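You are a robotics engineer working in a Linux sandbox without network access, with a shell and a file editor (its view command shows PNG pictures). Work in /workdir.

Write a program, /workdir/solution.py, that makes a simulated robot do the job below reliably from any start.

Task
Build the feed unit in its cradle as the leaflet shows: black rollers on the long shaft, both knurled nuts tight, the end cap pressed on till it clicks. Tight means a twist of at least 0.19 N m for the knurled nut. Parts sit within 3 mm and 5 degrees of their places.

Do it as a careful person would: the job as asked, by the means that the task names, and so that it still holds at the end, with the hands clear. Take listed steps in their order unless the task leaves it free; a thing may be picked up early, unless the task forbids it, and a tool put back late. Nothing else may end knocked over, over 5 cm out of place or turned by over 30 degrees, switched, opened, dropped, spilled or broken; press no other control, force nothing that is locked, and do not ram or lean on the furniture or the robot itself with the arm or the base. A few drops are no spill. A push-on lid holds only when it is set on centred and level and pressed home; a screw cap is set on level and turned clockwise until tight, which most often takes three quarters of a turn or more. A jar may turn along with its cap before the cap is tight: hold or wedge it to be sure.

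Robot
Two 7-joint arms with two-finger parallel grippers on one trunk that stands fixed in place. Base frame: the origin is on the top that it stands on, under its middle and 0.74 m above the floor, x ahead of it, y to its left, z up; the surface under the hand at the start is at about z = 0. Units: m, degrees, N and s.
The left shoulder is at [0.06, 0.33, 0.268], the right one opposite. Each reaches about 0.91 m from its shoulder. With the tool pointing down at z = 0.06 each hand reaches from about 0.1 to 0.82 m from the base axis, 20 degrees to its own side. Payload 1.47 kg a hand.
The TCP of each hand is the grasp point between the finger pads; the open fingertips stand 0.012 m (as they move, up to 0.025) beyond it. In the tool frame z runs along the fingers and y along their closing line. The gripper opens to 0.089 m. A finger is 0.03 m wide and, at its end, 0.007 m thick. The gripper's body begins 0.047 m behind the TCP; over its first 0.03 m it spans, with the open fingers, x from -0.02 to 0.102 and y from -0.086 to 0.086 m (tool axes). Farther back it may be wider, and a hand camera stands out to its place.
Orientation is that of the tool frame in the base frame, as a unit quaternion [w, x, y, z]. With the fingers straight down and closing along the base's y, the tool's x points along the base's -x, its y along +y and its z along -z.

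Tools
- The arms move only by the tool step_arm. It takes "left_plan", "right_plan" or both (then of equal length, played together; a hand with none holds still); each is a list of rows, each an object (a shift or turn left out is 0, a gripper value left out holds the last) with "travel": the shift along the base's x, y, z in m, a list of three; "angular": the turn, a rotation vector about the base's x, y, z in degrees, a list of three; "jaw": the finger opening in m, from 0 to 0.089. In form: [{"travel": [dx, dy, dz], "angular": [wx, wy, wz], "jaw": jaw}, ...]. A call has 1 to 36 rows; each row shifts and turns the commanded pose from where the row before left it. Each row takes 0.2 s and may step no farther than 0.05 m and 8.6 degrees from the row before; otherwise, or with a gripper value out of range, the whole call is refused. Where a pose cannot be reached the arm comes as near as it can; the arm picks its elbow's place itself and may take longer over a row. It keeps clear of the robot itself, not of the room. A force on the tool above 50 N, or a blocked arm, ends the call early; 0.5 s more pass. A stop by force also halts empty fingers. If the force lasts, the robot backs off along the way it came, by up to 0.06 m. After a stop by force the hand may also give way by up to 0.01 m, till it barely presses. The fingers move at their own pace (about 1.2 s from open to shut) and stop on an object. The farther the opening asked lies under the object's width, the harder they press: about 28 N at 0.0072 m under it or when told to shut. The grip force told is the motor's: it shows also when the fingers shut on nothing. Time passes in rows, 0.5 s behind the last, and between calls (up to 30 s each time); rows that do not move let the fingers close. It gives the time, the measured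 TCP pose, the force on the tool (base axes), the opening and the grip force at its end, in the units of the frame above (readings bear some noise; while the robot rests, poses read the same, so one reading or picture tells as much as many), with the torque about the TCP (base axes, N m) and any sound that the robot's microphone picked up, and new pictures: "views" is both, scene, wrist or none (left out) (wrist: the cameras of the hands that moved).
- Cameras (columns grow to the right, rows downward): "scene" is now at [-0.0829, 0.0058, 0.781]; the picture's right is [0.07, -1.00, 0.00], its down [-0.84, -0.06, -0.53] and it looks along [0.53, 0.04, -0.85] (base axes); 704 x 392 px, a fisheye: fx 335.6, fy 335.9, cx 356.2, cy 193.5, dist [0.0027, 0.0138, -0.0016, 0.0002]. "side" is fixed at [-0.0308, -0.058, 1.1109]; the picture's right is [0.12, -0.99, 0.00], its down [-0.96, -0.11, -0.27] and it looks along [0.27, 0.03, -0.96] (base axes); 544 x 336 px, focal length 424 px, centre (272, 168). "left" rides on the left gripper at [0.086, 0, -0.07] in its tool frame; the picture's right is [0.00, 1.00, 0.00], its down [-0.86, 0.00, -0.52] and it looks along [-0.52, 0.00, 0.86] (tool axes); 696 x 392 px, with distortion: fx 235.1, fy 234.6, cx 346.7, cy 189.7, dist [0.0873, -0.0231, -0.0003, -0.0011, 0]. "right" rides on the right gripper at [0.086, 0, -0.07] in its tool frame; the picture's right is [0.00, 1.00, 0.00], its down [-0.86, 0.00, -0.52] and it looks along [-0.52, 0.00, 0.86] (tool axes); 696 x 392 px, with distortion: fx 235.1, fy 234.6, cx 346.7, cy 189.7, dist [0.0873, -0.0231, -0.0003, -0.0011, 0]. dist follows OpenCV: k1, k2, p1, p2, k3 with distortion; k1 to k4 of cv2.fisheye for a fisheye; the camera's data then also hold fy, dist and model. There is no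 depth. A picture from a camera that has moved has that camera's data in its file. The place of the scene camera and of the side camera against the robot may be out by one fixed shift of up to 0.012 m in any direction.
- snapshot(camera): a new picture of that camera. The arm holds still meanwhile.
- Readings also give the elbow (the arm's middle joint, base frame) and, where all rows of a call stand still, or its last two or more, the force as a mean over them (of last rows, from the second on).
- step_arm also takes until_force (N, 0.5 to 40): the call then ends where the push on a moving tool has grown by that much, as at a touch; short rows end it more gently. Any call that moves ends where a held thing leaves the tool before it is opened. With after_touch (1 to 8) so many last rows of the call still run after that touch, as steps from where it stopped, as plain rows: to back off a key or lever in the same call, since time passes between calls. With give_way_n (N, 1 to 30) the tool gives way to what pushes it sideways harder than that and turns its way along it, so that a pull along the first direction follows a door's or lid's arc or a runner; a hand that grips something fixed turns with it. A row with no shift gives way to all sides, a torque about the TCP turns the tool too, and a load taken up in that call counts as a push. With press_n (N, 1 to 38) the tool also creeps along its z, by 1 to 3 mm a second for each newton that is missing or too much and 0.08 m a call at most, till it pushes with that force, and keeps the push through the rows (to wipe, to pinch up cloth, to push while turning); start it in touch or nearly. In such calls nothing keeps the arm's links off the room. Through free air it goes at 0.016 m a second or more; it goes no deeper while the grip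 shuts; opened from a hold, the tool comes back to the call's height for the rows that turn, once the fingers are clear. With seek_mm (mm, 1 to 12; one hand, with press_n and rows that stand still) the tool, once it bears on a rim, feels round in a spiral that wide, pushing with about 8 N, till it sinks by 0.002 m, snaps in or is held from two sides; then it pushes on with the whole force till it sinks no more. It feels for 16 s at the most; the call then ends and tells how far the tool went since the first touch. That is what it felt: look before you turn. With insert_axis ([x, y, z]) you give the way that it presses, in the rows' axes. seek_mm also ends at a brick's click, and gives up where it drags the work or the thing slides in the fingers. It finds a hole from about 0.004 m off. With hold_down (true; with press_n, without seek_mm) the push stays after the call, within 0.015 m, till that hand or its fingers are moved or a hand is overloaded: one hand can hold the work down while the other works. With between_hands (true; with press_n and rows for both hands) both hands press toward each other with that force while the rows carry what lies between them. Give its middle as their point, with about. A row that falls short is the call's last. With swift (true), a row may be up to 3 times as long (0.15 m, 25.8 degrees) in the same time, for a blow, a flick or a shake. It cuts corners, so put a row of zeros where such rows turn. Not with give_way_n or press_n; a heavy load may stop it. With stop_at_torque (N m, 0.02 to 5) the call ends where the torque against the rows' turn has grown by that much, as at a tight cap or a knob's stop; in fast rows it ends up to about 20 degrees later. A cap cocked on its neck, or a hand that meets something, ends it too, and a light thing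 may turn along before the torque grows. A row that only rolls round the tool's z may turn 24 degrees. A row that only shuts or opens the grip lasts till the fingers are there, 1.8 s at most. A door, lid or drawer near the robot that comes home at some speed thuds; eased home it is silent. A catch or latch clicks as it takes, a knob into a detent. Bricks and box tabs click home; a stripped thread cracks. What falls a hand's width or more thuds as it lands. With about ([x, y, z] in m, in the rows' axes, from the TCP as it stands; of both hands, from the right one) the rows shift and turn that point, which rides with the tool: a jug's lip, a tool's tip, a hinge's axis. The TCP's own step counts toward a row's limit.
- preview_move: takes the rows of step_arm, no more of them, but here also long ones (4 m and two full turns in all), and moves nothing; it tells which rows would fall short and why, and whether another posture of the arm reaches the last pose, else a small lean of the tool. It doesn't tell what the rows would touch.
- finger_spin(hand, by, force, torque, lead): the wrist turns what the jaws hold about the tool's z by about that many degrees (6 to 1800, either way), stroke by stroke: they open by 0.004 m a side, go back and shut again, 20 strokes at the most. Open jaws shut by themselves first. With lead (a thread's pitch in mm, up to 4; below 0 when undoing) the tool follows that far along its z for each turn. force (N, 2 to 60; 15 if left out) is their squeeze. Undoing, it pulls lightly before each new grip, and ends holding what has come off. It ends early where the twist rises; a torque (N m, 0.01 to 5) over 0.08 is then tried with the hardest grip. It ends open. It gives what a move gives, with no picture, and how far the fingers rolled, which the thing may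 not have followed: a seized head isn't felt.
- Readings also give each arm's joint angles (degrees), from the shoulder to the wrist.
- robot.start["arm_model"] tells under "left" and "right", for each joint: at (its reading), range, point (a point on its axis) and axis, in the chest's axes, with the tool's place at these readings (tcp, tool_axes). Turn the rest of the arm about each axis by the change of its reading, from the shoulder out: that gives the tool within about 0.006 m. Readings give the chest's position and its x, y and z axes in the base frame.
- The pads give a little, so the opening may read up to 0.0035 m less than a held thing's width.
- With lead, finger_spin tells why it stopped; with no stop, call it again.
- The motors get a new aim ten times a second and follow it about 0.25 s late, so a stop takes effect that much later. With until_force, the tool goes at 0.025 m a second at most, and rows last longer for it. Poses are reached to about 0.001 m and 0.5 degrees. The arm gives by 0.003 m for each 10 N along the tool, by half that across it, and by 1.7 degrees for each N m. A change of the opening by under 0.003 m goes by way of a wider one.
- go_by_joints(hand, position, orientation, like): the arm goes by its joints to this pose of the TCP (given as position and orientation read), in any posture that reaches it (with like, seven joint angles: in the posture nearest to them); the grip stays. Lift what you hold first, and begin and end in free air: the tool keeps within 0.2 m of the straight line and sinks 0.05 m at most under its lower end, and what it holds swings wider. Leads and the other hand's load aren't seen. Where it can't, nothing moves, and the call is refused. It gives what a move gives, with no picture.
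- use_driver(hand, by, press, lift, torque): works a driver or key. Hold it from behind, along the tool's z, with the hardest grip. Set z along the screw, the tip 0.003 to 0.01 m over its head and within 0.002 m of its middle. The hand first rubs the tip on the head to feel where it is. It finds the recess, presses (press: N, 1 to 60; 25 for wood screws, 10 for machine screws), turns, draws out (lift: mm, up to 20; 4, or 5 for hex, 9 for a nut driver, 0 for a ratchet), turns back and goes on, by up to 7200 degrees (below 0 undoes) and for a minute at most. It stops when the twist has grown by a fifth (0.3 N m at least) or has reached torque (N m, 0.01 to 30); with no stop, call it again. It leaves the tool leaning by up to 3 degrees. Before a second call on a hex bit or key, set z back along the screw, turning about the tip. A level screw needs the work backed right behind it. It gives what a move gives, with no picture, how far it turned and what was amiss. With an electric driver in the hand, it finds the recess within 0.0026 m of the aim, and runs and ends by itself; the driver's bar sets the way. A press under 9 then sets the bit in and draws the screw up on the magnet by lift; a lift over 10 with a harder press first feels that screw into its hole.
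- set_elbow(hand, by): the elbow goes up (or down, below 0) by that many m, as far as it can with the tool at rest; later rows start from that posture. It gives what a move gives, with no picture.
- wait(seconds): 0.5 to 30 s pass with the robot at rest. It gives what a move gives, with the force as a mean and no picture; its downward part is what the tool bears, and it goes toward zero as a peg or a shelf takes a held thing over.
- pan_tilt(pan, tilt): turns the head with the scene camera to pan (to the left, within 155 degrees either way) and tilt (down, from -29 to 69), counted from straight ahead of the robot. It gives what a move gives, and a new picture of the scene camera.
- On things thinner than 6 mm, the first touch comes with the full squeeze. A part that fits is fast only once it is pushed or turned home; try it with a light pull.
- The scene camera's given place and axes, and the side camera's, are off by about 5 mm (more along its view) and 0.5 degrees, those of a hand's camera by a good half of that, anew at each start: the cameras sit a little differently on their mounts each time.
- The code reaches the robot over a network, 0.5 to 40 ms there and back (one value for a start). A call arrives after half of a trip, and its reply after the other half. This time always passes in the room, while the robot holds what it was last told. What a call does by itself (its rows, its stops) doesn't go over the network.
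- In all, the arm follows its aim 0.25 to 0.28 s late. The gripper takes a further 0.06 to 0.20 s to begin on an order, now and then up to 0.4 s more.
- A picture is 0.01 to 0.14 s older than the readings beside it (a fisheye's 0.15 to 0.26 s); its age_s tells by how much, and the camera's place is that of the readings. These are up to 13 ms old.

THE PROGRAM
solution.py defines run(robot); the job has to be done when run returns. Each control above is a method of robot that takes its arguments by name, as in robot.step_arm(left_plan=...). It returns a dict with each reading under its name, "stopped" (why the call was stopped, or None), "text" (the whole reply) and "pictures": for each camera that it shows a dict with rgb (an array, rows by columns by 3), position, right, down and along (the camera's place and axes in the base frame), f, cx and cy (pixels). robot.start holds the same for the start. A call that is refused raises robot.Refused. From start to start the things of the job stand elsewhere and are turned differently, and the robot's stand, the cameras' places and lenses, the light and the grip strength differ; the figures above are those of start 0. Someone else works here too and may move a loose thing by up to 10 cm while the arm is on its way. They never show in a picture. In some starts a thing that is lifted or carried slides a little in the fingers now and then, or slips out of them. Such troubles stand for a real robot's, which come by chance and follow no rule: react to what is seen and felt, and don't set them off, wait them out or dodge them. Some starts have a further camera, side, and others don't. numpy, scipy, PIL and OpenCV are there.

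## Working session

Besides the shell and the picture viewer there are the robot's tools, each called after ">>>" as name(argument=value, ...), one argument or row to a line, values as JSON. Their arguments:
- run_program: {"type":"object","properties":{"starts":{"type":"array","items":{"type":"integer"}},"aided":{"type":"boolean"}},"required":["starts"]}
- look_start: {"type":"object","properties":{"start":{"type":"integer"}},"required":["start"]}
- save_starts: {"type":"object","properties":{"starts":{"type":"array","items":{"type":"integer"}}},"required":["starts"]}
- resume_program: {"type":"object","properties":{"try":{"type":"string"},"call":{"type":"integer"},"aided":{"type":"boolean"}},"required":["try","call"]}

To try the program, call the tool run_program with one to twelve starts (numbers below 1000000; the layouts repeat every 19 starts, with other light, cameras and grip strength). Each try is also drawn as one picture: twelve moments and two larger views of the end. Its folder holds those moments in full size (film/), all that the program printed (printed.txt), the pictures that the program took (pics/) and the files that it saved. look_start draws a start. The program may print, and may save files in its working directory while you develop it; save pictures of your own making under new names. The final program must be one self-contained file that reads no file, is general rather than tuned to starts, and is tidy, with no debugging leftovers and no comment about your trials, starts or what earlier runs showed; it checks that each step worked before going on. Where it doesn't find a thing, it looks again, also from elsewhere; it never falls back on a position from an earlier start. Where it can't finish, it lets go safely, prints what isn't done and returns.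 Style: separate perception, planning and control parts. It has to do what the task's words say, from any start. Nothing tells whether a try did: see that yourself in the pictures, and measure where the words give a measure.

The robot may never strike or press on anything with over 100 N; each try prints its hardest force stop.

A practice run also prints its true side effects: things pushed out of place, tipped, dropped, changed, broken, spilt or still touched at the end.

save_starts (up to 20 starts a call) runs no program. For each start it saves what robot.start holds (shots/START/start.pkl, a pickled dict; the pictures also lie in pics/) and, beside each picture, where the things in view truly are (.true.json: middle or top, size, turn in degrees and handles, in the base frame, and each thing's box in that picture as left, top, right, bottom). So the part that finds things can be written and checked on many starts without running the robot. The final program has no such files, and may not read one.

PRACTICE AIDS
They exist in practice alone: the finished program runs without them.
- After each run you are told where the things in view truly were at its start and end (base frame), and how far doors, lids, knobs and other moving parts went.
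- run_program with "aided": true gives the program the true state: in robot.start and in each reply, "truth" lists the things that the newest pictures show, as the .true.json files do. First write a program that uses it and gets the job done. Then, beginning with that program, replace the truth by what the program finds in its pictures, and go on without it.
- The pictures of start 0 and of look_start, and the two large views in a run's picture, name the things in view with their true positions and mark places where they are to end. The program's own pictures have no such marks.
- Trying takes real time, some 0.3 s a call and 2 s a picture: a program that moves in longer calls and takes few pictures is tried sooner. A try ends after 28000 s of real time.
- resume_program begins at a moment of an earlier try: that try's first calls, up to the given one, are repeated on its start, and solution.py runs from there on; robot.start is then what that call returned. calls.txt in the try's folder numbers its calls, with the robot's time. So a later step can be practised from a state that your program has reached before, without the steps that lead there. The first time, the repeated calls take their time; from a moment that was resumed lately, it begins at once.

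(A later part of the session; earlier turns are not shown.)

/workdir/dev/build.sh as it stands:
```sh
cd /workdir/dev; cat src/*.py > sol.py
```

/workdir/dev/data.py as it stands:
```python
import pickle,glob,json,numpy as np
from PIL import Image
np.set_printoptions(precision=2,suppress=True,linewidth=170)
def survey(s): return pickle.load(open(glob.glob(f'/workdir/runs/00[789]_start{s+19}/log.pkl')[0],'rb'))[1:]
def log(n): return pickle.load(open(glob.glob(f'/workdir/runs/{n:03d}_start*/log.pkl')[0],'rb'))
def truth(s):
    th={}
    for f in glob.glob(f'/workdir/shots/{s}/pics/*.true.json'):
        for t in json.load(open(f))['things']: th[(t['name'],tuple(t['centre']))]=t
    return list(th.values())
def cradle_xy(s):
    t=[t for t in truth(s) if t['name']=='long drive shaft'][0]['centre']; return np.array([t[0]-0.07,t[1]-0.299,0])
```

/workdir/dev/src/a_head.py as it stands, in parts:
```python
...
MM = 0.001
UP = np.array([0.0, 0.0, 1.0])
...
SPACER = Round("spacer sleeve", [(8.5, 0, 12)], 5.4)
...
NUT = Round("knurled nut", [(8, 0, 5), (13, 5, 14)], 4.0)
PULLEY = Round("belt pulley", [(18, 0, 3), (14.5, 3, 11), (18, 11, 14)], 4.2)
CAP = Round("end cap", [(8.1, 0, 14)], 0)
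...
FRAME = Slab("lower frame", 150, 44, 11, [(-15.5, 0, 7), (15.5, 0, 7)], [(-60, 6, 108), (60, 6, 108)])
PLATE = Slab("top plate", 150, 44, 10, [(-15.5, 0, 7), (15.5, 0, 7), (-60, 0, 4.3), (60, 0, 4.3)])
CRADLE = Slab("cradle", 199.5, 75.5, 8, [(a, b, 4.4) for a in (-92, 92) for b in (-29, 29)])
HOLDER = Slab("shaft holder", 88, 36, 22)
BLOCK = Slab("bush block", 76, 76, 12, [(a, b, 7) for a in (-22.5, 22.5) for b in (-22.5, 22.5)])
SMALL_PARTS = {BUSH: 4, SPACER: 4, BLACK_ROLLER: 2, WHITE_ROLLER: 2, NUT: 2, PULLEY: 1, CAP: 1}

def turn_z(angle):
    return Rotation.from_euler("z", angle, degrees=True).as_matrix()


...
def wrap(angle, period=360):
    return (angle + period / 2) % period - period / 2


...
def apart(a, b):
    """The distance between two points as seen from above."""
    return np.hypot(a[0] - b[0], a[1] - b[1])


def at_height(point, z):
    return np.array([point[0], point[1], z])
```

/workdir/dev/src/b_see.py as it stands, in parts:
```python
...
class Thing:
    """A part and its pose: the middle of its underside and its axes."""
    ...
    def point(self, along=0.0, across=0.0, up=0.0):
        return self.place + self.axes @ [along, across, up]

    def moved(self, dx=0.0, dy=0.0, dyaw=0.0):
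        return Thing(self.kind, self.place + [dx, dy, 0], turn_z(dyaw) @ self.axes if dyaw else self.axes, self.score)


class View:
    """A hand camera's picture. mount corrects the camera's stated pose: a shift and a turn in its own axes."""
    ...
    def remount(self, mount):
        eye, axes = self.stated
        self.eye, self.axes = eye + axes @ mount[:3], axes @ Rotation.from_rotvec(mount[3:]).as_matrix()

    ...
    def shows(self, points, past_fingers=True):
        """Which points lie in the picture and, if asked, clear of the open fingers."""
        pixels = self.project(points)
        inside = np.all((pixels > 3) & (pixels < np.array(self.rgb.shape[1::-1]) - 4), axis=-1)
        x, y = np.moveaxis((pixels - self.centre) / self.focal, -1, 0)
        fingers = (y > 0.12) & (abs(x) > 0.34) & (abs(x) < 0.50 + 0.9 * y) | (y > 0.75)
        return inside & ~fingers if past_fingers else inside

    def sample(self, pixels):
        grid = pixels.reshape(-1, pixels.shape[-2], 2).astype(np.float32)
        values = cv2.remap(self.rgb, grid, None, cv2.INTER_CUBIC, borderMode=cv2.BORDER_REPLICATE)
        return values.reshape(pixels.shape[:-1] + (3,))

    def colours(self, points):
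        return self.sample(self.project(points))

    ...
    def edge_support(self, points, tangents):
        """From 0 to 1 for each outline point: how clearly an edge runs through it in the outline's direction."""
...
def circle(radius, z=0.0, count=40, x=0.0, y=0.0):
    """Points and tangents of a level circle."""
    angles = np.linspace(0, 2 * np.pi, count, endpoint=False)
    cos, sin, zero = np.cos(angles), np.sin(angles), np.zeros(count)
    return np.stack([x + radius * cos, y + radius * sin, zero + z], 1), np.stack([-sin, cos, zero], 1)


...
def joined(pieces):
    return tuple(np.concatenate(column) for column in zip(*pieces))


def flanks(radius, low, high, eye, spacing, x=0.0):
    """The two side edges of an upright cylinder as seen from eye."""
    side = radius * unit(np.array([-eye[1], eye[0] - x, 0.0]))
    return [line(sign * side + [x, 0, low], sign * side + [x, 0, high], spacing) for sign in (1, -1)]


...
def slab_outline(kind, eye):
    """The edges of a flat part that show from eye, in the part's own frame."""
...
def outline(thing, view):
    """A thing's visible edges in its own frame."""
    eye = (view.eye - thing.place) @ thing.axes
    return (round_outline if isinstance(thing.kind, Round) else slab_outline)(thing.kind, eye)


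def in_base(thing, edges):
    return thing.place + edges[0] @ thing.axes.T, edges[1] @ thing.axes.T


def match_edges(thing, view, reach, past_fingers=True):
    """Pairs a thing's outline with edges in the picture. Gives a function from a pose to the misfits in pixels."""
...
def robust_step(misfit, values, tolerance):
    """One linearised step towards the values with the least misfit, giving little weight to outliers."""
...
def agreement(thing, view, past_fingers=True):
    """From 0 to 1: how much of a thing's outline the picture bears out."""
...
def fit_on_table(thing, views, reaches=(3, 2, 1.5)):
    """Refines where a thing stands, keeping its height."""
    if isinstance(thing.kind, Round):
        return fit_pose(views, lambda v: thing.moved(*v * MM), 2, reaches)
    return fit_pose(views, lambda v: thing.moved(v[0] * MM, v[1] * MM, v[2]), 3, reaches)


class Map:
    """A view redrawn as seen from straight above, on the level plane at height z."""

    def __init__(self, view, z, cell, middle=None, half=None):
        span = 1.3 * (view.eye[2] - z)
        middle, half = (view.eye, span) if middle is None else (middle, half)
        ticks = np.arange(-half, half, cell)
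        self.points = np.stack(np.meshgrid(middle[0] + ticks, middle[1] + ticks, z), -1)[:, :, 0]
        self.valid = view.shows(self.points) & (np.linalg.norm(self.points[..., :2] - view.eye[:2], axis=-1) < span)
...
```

View /tmp/a.png

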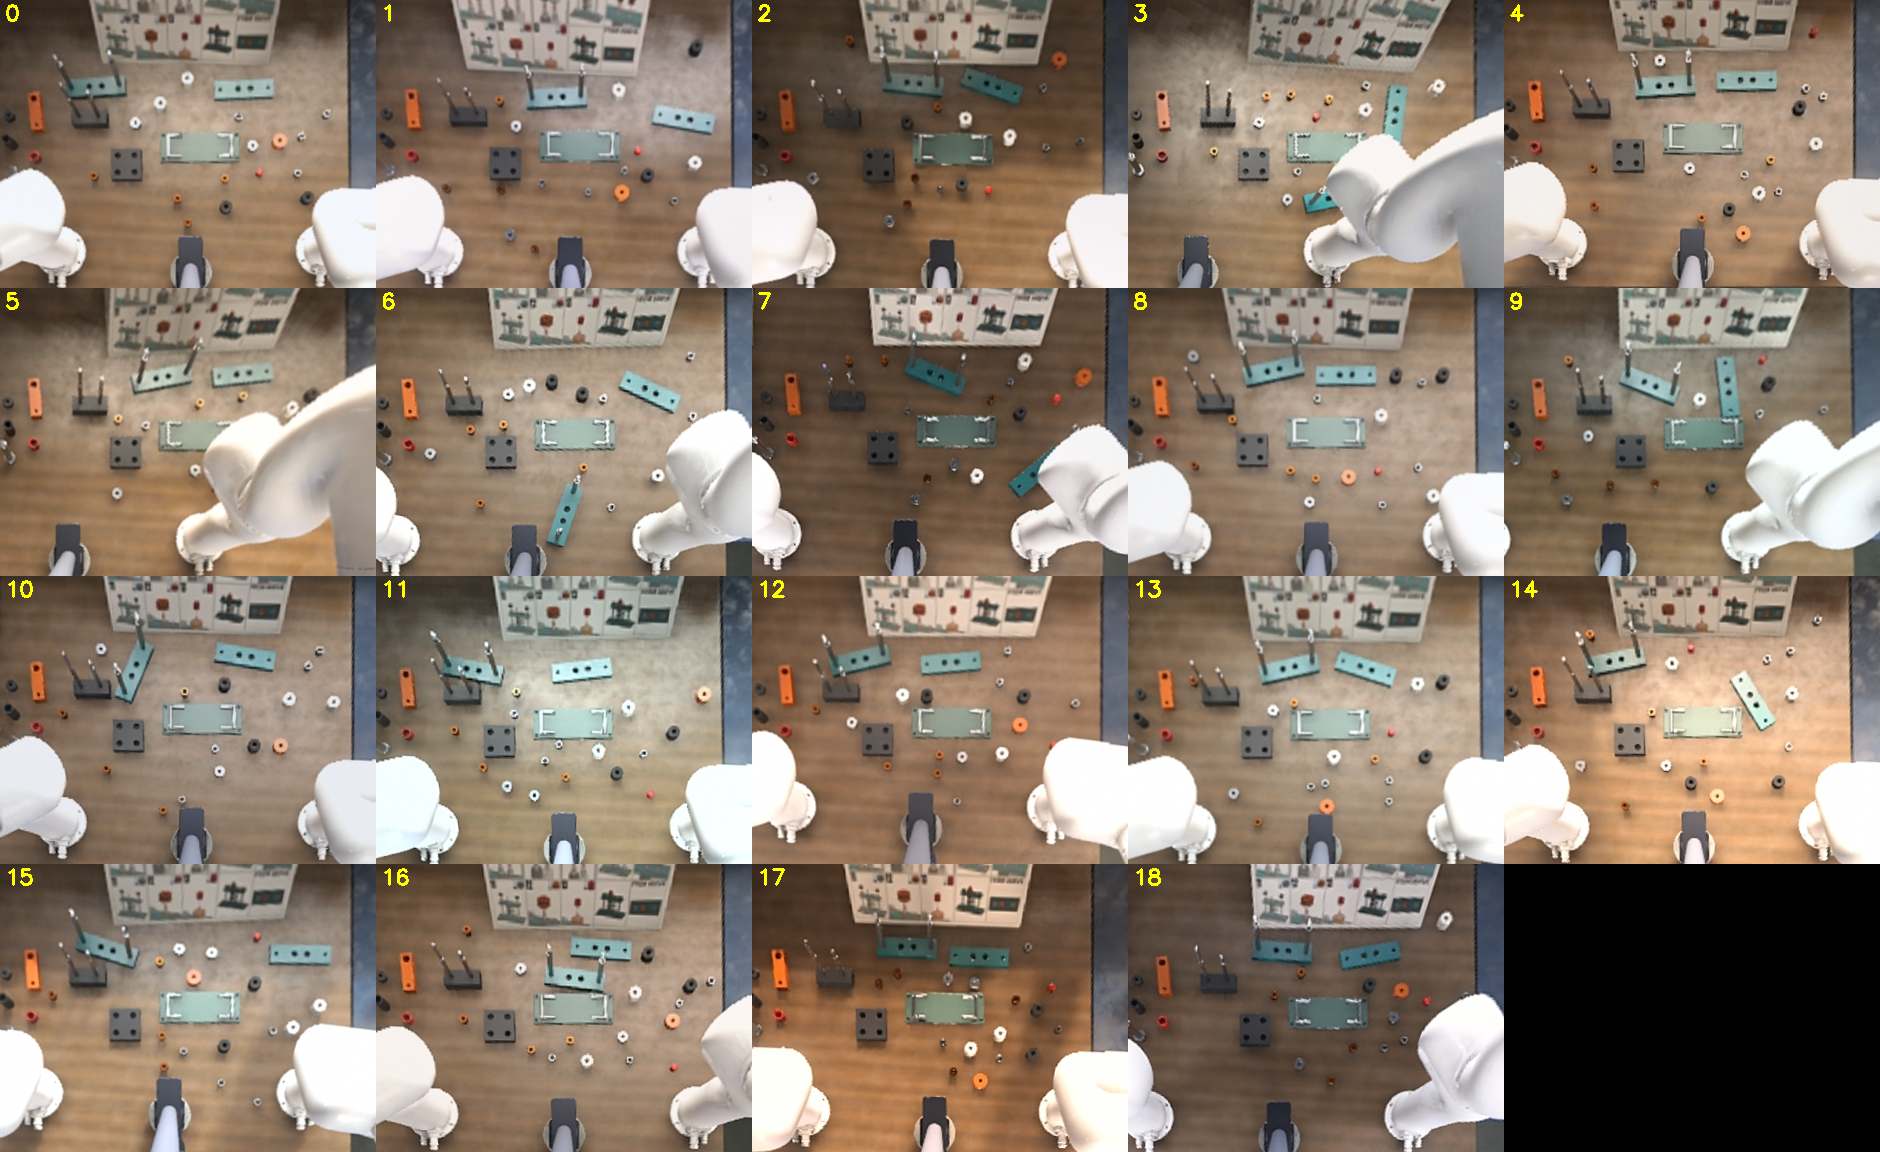

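```bash
cd /workdir/dev; python3 - <<'E'
s=open('src/b_see.py').read()
s=s[:s.index('class Map:')]
s=s.replace('''    def sample(self, pixels):''','''    def overlooks(self, points):
        """Which points show steeply enough from above to be judged."""
        rays = np.asarray(points) - self.eye
        return self.shows(points) & (np.linalg.norm(rays[..., :2], axis=-1) < -1.3 * rays[..., 2])

    def sample(self, pixels):''')
s+='''class EdgeMap:
    """The edges that several views show on the level plane at height z, as seen from straight above.

    Each cell holds a complex number with the edge's strength and twice its direction, so that edges that truly lie on
    the plane add up over the views while all others wash out.
    """

    def __init__(self, views, z, cell, middle, half):
        counts = [cv2.getOptimalDFTSize(int(2 * h / cell)) for h in np.broadcast_to(half, 2)]
        ticks = [centre + cell * (np.arange(count) - count / 2) for centre, count in zip(middle, counts)]
        self.points, self.cell = np.stack(np.meshgrid(*ticks, z), -1)[:, :, 0].astype(np.float32), cell
        total, seen = 0, 0
        for view in views:
            rgb, valid = view.colours(self.points), view.overlooks(self.points)
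            dx, dy = (cv2.Sobel(rgb, cv2.CV_32F, *order) / 4 for order in ((1, 0), (0, 1)))
            xx, yy, xy = (np.einsum("ijk,ijk->ij", a, b) for a, b in ((dx, dx), (dy, dy), (dx, dy)))
            total, seen = total + valid * (xx - yy + 2j * xy) / (xx + yy + 12 ** 2), seen + valid
        self.spectrum = np.fft.fft2(total / np.maximum(seen, 1))

    def response(self, points, tangents):
        """For each cell, how well the edges round it follow this level outline."""
        stencil = np.zeros(self.spectrum.shape, complex)
        columns, rows = np.round(points[:, :2] / self.cell).astype(int).T
        np.add.at(stencil, (rows, columns), (tangents[:, 1] - 1j * tangents[:, 0]) ** 2 / len(points))
        return np.fft.ifft2(self.spectrum * np.conj(np.fft.fft2(stencil))).real

    @staticmethod
    def peaks(response, least, count):
        tops = np.argwhere((response == cv2.dilate(response, np.ones((11, 11)))) & (response > least))
        return sorted(map(tuple, tops), key=lambda cell: -response[cell])[:count]


def median_colour(view, thing, edges):
    return np.median(view.colours(in_base(thing, edges)[0]), axis=0) + 1


def colour_fits(thing, view):
    """Whether a thing's top has its kind's colour, judged against the bench round it where lightness matters."""
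    kind = thing.kind
    bench = median_colour(view, thing, circle(kind.radius + 15 * MM))
    if isinstance(kind, Slab):
        face = median_colour(view, thing, circle(0.4 * kind.width, kind.height))
        greener = face[1] / face[0] - bench[1] / bench[0]
        return face.mean() < 1.1 * bench.mean() and face[1] < 1.2 * face[0] if kind in (HOLDER, BLOCK) else greener > 0.1
    face = median_colour(view, thing, circle((kind.radius + kind.bore) / 2, kind.height))
    hollow = median_colour(view, thing, circle(kind.bore / 2.5, kind.height)).mean() < 0.8 * face.mean()
    light, green, blue = face.mean() / bench.mean(), face[1] / face[0], face[2] / face[0]
    grey = 0.83 < green < 1.15 and 0.72 < blue < 1.25
    return {BUSH: hollow and green - blue > 0.15,
            PULLEY: hollow and green - blue > 0.1,
            CAP: not hollow and green < 0.8 and green - blue < 0.15,
            SPACER: hollow and grey and light > 0.7,
            NUT: hollow and grey and light > 0.9,
            BLACK_ROLLER: hollow and grey and light < 1.1 and face.mean() < 175,
            WHITE_ROLLER: grey and (light > 1.3 or face.mean() > 175)}[kind]


def judged(thing, views):
    """Refines a candidate in the views that overlook it, and scores it by the better half of them."""
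    views = [view for view in views if view.overlooks(thing.point(up=thing.kind.height))]
    fitting = [view for view in views if colour_fits(thing, view)]
    if not fitting:
        return thing
    thing = fit_on_table(thing, fitting)
    scores = sorted([agreement(thing, view) for view in fitting] + [0] * len(views), reverse=True)
    thing.score = np.mean(scores[:len(views) // 2 + 1])
    return thing


def best_apart(things):
    """The things, best first, without those that overlap a better one."""
    kept = []
    for thing in sorted(things, key=lambda t: -t.score):
        if all(apart(thing.place, other.place) > 0.8 * min(thing.kind.radius + other.kind.radius, 0.05) for other in kept):
            kept.append(thing)
    return kept


def find_round_parts(views, middle, half, kinds=tuple(SMALL_PARTS)):
    """The small parts that stand upright on the bench within half of middle."""
    found = []
    for height in {kind.height for kind in kinds}:
        edges = EdgeMap(views, height - 0.3 * MM, 1.2 * MM, middle, half)
        for kind in (kind for kind in kinds if kind.height == height):
            rims = [circle(kind.radius, count=120)] + ([circle(kind.bore, count=80)] if kind.bore else [])
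            found += [judged(Thing(kind, at_height(edges.points[cell], 0)), views)
                      for cell in edges.peaks(edges.response(*joined(rims)), 0.2, 16)]
    return best_apart(thing for thing in found if thing.score > 0.36)


def find_slabs(views, kind, middle, half):
    """The flat parts of one kind that lie on the bench within half of middle."""
    edges = EdgeMap(views, kind.height, 2.5 * MM, middle, np.add(half, kind.radius))
    points, tangents = slab_outline(kind, UP)
    turns = [turn_z(yaw) for yaw in np.arange(0, 180, 2.5)]
    responses = np.array([edges.response(points @ turn.T, tangents @ turn.T) for turn in turns])
    best_turn = responses.argmax(axis=0)
    found = [judged(Thing(kind, at_height(edges.points[cell], 0), turns[best_turn[cell]]), views)
             for cell in edges.peaks(responses.max(axis=0), 0.25, 6)]
    return best_apart(thing for thing in found if thing.score > 0.36)


def upright_support(views, foot, radius, low, high):
    """From 0 to 1: how clearly the views show the sides of an upright rod between two heights."""
    supports = []
    for view in views:
        points, tangents = joined(flanks(radius, low, high, view.eye - foot, 2 * MM))
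        if view.shows(foot + points).all():
            supports.append(view.edge_support(foot + points, tangents).mean())
    return np.mean(supports) if supports else 0.0


def frame_or_plate(thing, views):
    """The lower frame and the top plate share their outline; one has posts where the other has holes."""
    views = [view for view in views if view.overlooks(thing.place)]
    posts = np.mean([upright_support(views, thing.point(along), 4 * MM, 88 * MM, top) for along, _, top in FRAME.posts])
    rims = in_base(thing, joined([circle(radius, PLATE.height, 24, along) for along, _, radius in PLATE.holes[2:]]))
    holes = np.mean(np.concatenate([view.edge_support(*rims)[view.shows(rims[0])] for view in views]))
    thing.dbg = round(float(posts), 2), round(float(holes), 2)
    thing.kind = FRAME if posts > holes - 0.25 else PLATE
    return thing


def find_leaflet(views, cradle):
    """The middle of the leaflet's lower edge: where the bench behind the cradle gives way to pale card."""
    def paleness(inside, outside):
        steps = [np.tanh((view.colours(inside) - view.colours(outside)).mean(-1) / 40) * view.shows(inside)
                 for view in views]
        return np.mean(steps, axis=(0, 2))

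    axes = turn_z(wrap(cradle.yaw - 90, 180))
    ahead, left, _ = axes.T
    starts = cradle.place + np.outer(np.arange(0.10, 0.36, 2 * MM), ahead)
    edge = starts[:, None] + np.outer(np.linspace(-0.15, 0.15, 40), left)
    start = starts[np.argmax(paleness(edge + 3 * MM * ahead, edge - 4 * MM * ahead))]
    middles = start + np.outer(np.arange(-0.2, 0.2, 2 * MM), left)
    slope = middles[:, None] + np.outer(np.linspace(0.005, 0.12, 30), UP + LEAFLET_LEAN * ahead)
    sides = sum(paleness(slope + way * (LEAFLET_WIDTH / 2 - 3 * MM), slope + way * (LEAFLET_WIDTH / 2 + 5 * MM))
                for way in (left, -left))
    return Thing(None, middles[np.argmax(sides)], axes)


def calibrate(sightings, things, mount):
    """Finds how a camera sits on its mount, and refines the things, from their outlines in that camera's views.

    Each sighting is (view, index into things, the thing's pose as it seems in that view). Gives (mount, things).
    """
    views = {view for view, _, _ in sightings}

    def apply(values):
        for view in views:
            view.remount(values[:6] * MM)
        return [thing.moved(dx * MM, dy * MM, dyaw * isinstance(thing.kind, Slab))
                for thing, (dx, dy, dyaw) in zip(things, values[6:].reshape(-1, 3))]

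    def misfit(values):
        posed = apply(values)
        return np.concatenate([match(posed[index]) for match, (_, index, _) in zip(matches, sightings)]
                              + [0.03 * values[:6]])

    solution = np.r_[mount / MM, np.zeros(3 * len(things))]
    for reach in (3, 2, 1.5, 1.5):
        matches = [match_edges(seeming, view, reach) for view, _, seeming in sightings]
        solution = robust_step(misfit, solution, 0.15 * reach)
        refined = apply(solution)
        sightings = [(view, index, refined[index]) for view, index, _ in sightings]
    return solution[:6] * MM, refined


'''
open('src/b_see.py','w').write(s)
s=open('src/a_head.py').read()
s=s.replace('''

def turn_z''','''LEAFLET_WIDTH, LEAFLET_HEIGHT, LEAFLET_LEAN = 0.43, 0.255, 0.62


def turn_z''',1)
open('src/a_head.py','w').write(s)
E
sh build.sh; cat > t_survey.py <<'E'
from sol import *
from data import *
import time,sys
K={'flanged bush':BUSH,'spacer sleeve':SPACER,'rubber roller':BLACK_ROLLER,'nylon roller':WHITE_ROLLER,'knurled nut':NUT,'belt pulley':PULLEY,'end cap':CAP,'lower frame':FRAME,'top plate':PLATE}
for s in map(int,sys.argv[1:]):
    t0=time.time(); L=survey(s); V=[View(l[2]) for l in L]; out=''
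    for vs in (V[:6],V[6:]):
        sg=[]
        for v in vs:
            if v.overlooks(cradle_xy(s)):
                f=find_slabs([v],CRADLE,cradle_xy(s),0.05)
                if f: sg.append((v,0,f[0]))
        m,(cr,)=calibrate(sg,[sg[0][2]],np.zeros(6))
        for v in vs: v.remount(m)
        out+=f' n{len(sg)} {(cr.place-cradle_xy(s))[:2]*1000} {cr.yaw:.1f}'
    mid,half=cr.place,(0.33,0.42)
    R=find_round_parts(V,mid,half); t1=time.time()
    S=[frame_or_plate(t,V) for t in find_slabs(V,FRAME,mid,half)]; H=find_slabs(V,HOLDER,mid,half); B=find_slabs(V,BLOCK,mid,half); lf=find_leaflet(V,cr)
    print('==',s,out,'t',round(t1-t0),round(time.time()-t1),'leaf',(lf.place-cr.place)[:2]*100,[(t.kind.name[:3],round(float(t.score),2),t.dbg) for t in S],'H',*[np.r_[(t.place-cr.place)[:2]*100,t.score] for t in H],'B',*[np.r_[(t.place-cr.place)[:2]*100,t.score] for t in B])
    print('   ',' | '.join(k.name[:5]+' '+' '.join('%d'%(t.score*100) for t in R if t.kind is k)+('' if sum(t.kind is k for t in R)==n else ' !!') for k,n in SMALL_PARTS.items()),
       'miss',[(t['name'],t['centre']) for t in truth(s) if t['name'] in K and not any(r.kind is K[t['name']] and apart(r.place,t['centre'])<0.003 for r in R+S)],flush=True)
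    pickle.dump([(t.kind.name if t.kind else None,t.place,t.axes,t.score) for t in R+S+H+B+[cr,lf]],open(f'world{s}.pkl','wb'))
E
export OMP_NUM_THREADS=1 OPENBLAS_NUM_THREADS=1; python3 t_survey.py 0 1 2 3 4 5 6 7 8 9 > /tmp/o1 2>&1 & python3 t_survey.py 10 11 12 13 14 15 16 17 18 > /tmp/o2 2>&1; wait; cat /tmp/o1 /tmp/o2
```

```text
== 0  n5 [0.37 0.22] 90.0 n4 [-0.02 -0.09] 90.1 t 7 2 leaf [21.6   3.03] [('top', 0.76, (0.1, 0.81)), ('low', 0.74, (0.5, 0.39))] H [ 6.96 27.5   0.51] [-30.28 -36.04   0.43] B [-4.59 18.54  0.47]
    flang 51 50 48 !! | space 44 43 43 42 | black 60 56 | white 68 58 | knurl 49 47 | belt  66 | end c 54 miss [('flanged bush', [0.129, 0.006, 0.009])]
== 1  n5 [0.51 0.33] 90.0 n4 [-0.05 -0.95] 90.0 t 7 3 leaf [18.4   6.41] [('top', 0.76, (0.05, 0.8)), ('low', 0.69, (0.5, 0.37))] H [ 7.03 27.57  0.51] [-30.26 -35.92   0.43] [-36.05   6.81   0.43] B [-4.59 18.59  0.47]
    flang 59 57 56 51 | space 63 61 56 54 | black 60 54 | white 71 70 | knurl 66 65 | belt  67 | end c 56 41 !! miss []
== 2  n5 [ 1.07 -0.19] 90.0 n4 [0.19 0.16] 90.1 t 7 2 leaf [22.    0.44] [('top', 0.67, (0.15, 0.73)), ('low', 0.66, (0.44, 0.28))] H [-30.13 -36.13   0.52] [ 7.01 27.49  0.44] [32.49 -9.33  0.37] B [-4.58 18.52  0.4 ]
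    flang 53 43 43 42 | space 55 52 51 50 | black 55 51 | white 71 68 | knurl 62 61 | belt  67 | end c 54 46 !! miss []
== 3  n5 [0.94 0.19] 90.1 n4 [ 0.08 -0.84] 89.9 t 7 3 leaf [22.6  -0.63] [('top', 0.8, (0.1, 0.83)), ('low', 0.72, (0.57, 0.35))] H [ 7.05 27.55  0.54] [-38.54  31.36   0.4 ] B [-4.54 18.56  0.48]
    flang 56 56 55 49 | space 50 48 47 40 | black 63 60 | white 66 64 | knurl 58 53 | belt  62 | end c 57 miss []
== 4  n5 [ 0.32 -0.86] 90.0 n4 [ 0.47 -0.62] 90.0 t 7 3 leaf [22.    0.01] [('top', 0.81, (0.18, 0.82)), ('low', 0.68, (0.46, 0.35))] H [ 6.97 27.54  0.6 ] [-30.26 -36.28   0.43] B [-4.61 18.55  0.49]
    flang 55 55 53 53 | space 70 62 61 58 | black 62 57 | white 72 61 | knurl 65 61 | belt  67 | end c 60 miss []
== 5  n5 [0.16 0.72] 90.0 n4 [-0.42 -0.6 ] 89.8 t 7 3 leaf [22.41  2.73] [('top', 0.73, (0.24, 0.76)), ('low', 0.68, (0.48, 0.36))] H [ 6.99 27.55  0.47] [ 19.39 -12.06   0.42] B [-4.55 18.56  0.45]
    flang 47 46 44 43 | space 55 53 50 46 | black 55 54 | white 72 64 | knurl 49 47 | belt  64 | end c 54 miss []
== 6  n6 [0.42 1.53] 90.1 n4 [-0.25  0.2 ] 90.1 t 7 3 leaf [22.   -0.38] [('top', 0.78, (0.11, 0.84)), ('low', 0.66, (0.55, 0.28))] H [ 6.99 27.56  0.63] [-36.38  12.03   0.46] B [-4.59 18.67  0.48]
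    flang 60 59 59 56 | space 70 70 69 63 | black 65 62 | white 66 64 | knurl 69 65 | belt  68 | end c 55 55 51 !! miss []
== 7  n5 [ 0.09 -0.31] 90.1 n4 [ 0.55 -0.41] 90.2 t 7 3 leaf [22.   -0.33] [('top', 0.76, (0.1, 0.82)), ('low', 0.64, (0.47, 0.24))] H [ 6.94 27.51  0.48] B [-4.64 18.56  0.42]
    flang 49 49 48 44 | space 65 64 61 60 | black 63 60 | white 73 69 | knurl 62 56 | belt  65 | end c 61 60 !! miss []
== 8  n5 [ 0.53 -0.46] 90.1 n4 [-0.3  -0.79] 89.8 t 8 3 leaf [21.6   1.74] [('top', 0.76, (0.07, 0.79)), ('low', 0.69, (0.45, 0.32))] H [ 7.07 27.58  0.59] [-30.13 -36.08   0.43] [-36.12   6.96   0.41] B [-4.56 18.64  0.48]
    flang 55 54 51 50 | space 71 67 65 64 | black 73 70 | white 71 67 | knurl 63 59 | belt  66 37 !! | end c 59 54 53 !! miss []
== 9  n5 [ 0.64 -1.35] 90.1 n4 [ 1.12 -0.83] 90.1 t 8 3 leaf [22.    0.24] [('low', 0.71, (0.46, 0.37)), ('top', 0.69, (0.12, 0.74))] H [ 6.92 27.5   0.47] [32.2  -9.45  0.38] B [-4.61 18.51  0.46]
    flang 57 48 47 41 | space 60 60 58 56 | black 59 54 | white 66 66 | knurl 55 48 | belt  65 | end c 59 54 !! miss []
== 10  n5 [ 0.58 -0.14] 90.0 n4 [ 0.14 -0.08] 90.1 t 7 3 leaf [22.    1.03] [('top', 0.79, (0.06, 0.84)), ('low', 0.72, (0.47, 0.44))] H [ 7.   27.52  0.58] [-30.29 -36.11   0.43] B [-4.58 18.58  0.5 ]
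    flang 59 58 53 52 | space 70 69 66 60 | black 68 65 | white 67 65 | knurl 67 63 | belt  66 | end c 56 54 !! miss []
== 11  n5 [0.44 0.56] 90.0 n4 [ 0.44 -0.63] 90.1 t 7 2 leaf [21.61 -3.55] [('top', 0.76, (0.13, 0.79)), ('low', 0.69, (0.46, 0.35))] H [ 6.94 27.58  0.53] [-30.32 -36.02   0.45] [-36.63  12.97   0.38] B [-4.62 18.57  0.44]
    flang 50 49 49 45 | space 48 48 47 46 | black 63 61 | white 70 69 | knurl 53 45 | belt  68 | end c 56 36 !! miss []
== 12  n5 [0.59 0.27] 90.0 n4 [ 0.05 -0.25] 90.1 t 7 3 leaf [22.    0.05] [('top', 0.8, (0.14, 0.75)), ('low', 0.7, (0.53, 0.35))] H [ 7.   27.57  0.54] [-29.27 -39.75   0.41] B [-4.64 18.61  0.46]
    flang 59 58 55 55 | space 66 65 64 58 | black 66 64 | white 73 73 | knurl 67 65 | belt  71 | end c 56 50 !! miss []
== 13  n5 [ 1.22 -0.35] 90.0 n4 [ 0.17 -0.89] 90.0 t 7 2 leaf [21.4 -2.2] [('top', 0.77, (0.17, 0.8)), ('low', 0.63, (0.49, 0.35))] H [ 7.06 27.58  0.63] [-30.2  -36.06   0.46] [33.4   4.39  0.38] B [-4.56 18.65  0.5 ]
    flang 64 60 55 52 | space 69 65 62 55 | black 69 66 | white 67 64 | knurl 69 64 | belt  60 36 !! | end c 60 54 !! miss []
== 14  n5 [-0.24 -0.17] 90.0 n4 [ 0.16 -0.54] 90.0 t 7 2 leaf [22.   -0.02] [('top', 0.81, (0.09, 0.83)), ('low', 0.74, (0.5, 0.42))] H [ 7.01 27.52  0.56] [-30.36 -36.05   0.46] B [-4.59 18.58  0.5 ]
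    flang 61 56 54 53 | space 77 61 59 56 | black 63 59 | white 72 66 | knurl 59 50 | belt  63 | end c 42 miss []
== 15  n5 [0.22 0.89] 90.1 n4 [ 0.69 -0.1 ] 90.1 t 7 3 leaf [22.    1.64] [('top', 0.75, (0.12, 0.79)), ('low', 0.69, (0.49, 0.33))] H [-30.17   6.47   0.46] [ 6.93 27.61  0.46] B [-4.69 18.57  0.45]
    flang 55 54 52 49 | space 55 53 53 44 | black 58 56 | white 70 69 | knurl 53 51 | belt  63 | end c 56 40 !! miss []
== 16  n5 [-0.4  -0.39] 90.1 n4 [-0.07 -0.53] 90.0 t 7 3 leaf [20.2  -1.61] [('top', 0.78, (0.08, 0.8)), ('low', 0.68, (0.47, 0.34))] H [ 7.07 27.58  0.57] [-30.47 -36.12   0.41] B [-4.6  18.56  0.46]
    flang 65 59 59 54 | space 71 69 67 65 | black 70 68 | white 68 68 | knurl 68 66 | belt  67 | end c 58 55 49 !! miss []
== 17  n5 [0.16 0.06] 90.0 n4 [-0.21  0.34] 90.1 t 7 3 leaf [21.4   1.23] [('top', 0.66, (0.11, 0.7)), ('low', 0.59, (0.44, 0.28))] H [ 6.97 27.5   0.52] [-30.3  -36.11   0.45] [-36.66  12.93   0.4 ] [19.03 10.43  0.36] B [-4.59 18.6   0.47]
    flang 52 46 44 40 | space 53 53 51 46 | black 56 47 | white 66 66 | knurl 50 48 | belt  67 | end c 59 46 37 !! miss []
== 18  n5 [-0.22  0.66] 90.0 n4 [ 0.15 -0.26] 90.2 t 8 3 leaf [22.01 -2.72] [('top', 0.75, (0.21, 0.81)), ('low', 0.69, (0.53, 0.28))] H [ 6.95 27.57  0.59] B [-4.63 18.61  0.46]
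    flang 60 60 58 57 | space 68 67 67 64 | black 65 61 | white 78 72 | knurl 68 62 | belt  72 | end c 61 47 !! miss []
```

```bash
cd /workdir; ls; ls dev dev/src; cat dev/build.sh; cat dev/src/a_head.py
```

```text
dev
pics
runs
shots
solution.py
start0
dev:
ba.py
base0.py
build.sh
cam.py
data.py
dims.py
feat.py
feat2.py
g.py
g2.py
m0.npy
mont.py
sol.py
src
t_survey.py
world0.pkl
world1.pkl
world10.pkl
world11.pkl
world12.pkl
world13.pkl
world14.pkl
world15.pkl
world16.pkl
world17.pkl
world18.pkl
world2.pkl
world3.pkl
world4.pkl
world5.pkl
world6.pkl
world7.pkl
world8.pkl
world9.pkl

dev/src:
a_head.py
b_see.py
cd /workdir/dev; cat src/*.py > sol.py
"""Builds the feed unit in its cradle, step by step as its leaflet shows.

The file has four parts: the dimensions of the kit and the robot, perception (fitting the parts' outlines to the
hand cameras' pictures), planning (grasps, free spots and paths) and control (moves, fits and the order of the steps).
Lengths are in metres and angles in degrees, in the robot's base frame unless said otherwise.
"""
import itertools
from collections import namedtuple

import cv2
import numpy as np
from scipy.spatial.transform import Rotation

MM = 0.001
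UP = np.array([0.0, 0.0, 1.0])


# ======================================================================================================================
# Dimensions
# ======================================================================================================================

class Round:
    """A turned part: a stack of cylinders, each given as (radius, from height, to height) in mm, and its bore."""

    def __init__(self, name, steps, bore):
        self.name = name
        self.steps = np.array(steps) * MM
        self.bore = bore * MM
        self.radius = self.steps[:, 0].max()
        self.height = self.steps[-1, 2]


class Slab:
    """A flat part. Holes are (along, across, radius) and posts are (along, radius, top), in mm from its middle."""

    def __init__(self, name, length, width, height, holes=(), posts=()):
        self.name = name
        self.length, self.width, self.height = length * MM, width * MM, height * MM
        self.holes = np.reshape(holes, (-1, 3)) * MM
        self.posts = np.reshape(posts, (-1, 3)) * MM
        self.radius = np.hypot(self.length, self.width) / 2


BUSH = Round("flanged bush", [(6.7, 0, 10), (10, 10, 18)], 4.2)
SPACER = Round("spacer sleeve", [(8.5, 0, 12)], 5.4)
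BLACK_ROLLER = Round("black roller", [(15, 0, 20)], 5.2)
WHITE_ROLLER = Round("white roller", [(15, 0, 20)], 5.2)
NUT = Round("knurled nut", [(8, 0, 5), (13, 5, 14)], 4.0)
PULLEY = Round("belt pulley", [(18, 0, 3), (14.5, 3, 11), (18, 11, 14)], 4.2)
CAP = Round("end cap", [(8.1, 0, 14)], 0)
LONG_SHAFT = Round("long shaft", [(4, 0, 17), (5, 17, 83), (4, 83, 126.5)], 0)
SHORT_SHAFT = Round("short shaft", [(4, 0, 17), (5, 17, 83), (4, 83, 102)], 0)
FRAME = Slab("lower frame", 150, 44, 11, [(-15.5, 0, 7), (15.5, 0, 7)], [(-60, 6, 108), (60, 6, 108)])
PLATE = Slab("top plate", 150, 44, 10, [(-15.5, 0, 7), (15.5, 0, 7), (-60, 0, 4.3), (60, 0, 4.3)])
CRADLE = Slab("cradle", 199.5, 75.5, 8, [(a, b, 4.4) for a in (-92, 92) for b in (-29, 29)])
HOLDER = Slab("shaft holder", 88, 36, 22)
BLOCK = Slab("bush block", 76, 76, 12, [(a, b, 7) for a in (-22.5, 22.5) for b in (-22.5, 22.5)])
SMALL_PARTS = {BUSH: 4, SPACER: 4, BLACK_ROLLER: 2, WHITE_ROLLER: 2, NUT: 2, PULLEY: 1, CAP: 1}
LEAFLET_WIDTH, LEAFLET_HEIGHT, LEAFLET_LEAN = 0.43, 0.255, 0.62


def turn_z(angle):
    return Rotation.from_euler("z", angle, degrees=True).as_matrix()


def turn_y(angle):
    return Rotation.from_euler("y", angle, degrees=True).as_matrix()


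def heading(vector):
    return np.degrees(np.arctan2(vector[1], vector[0]))


def wrap(angle, period=360):
    return (angle + period / 2) % period - period / 2


def unit(vectors):
    return vectors / (np.linalg.norm(vectors, axis=-1, keepdims=True) + 1e-12)


def apart(a, b):
    """The distance between two points as seen from above."""
    return np.hypot(a[0] - b[0], a[1] - b[1])


def at_height(point, z):
    return np.array([point[0], point[1], z])
```

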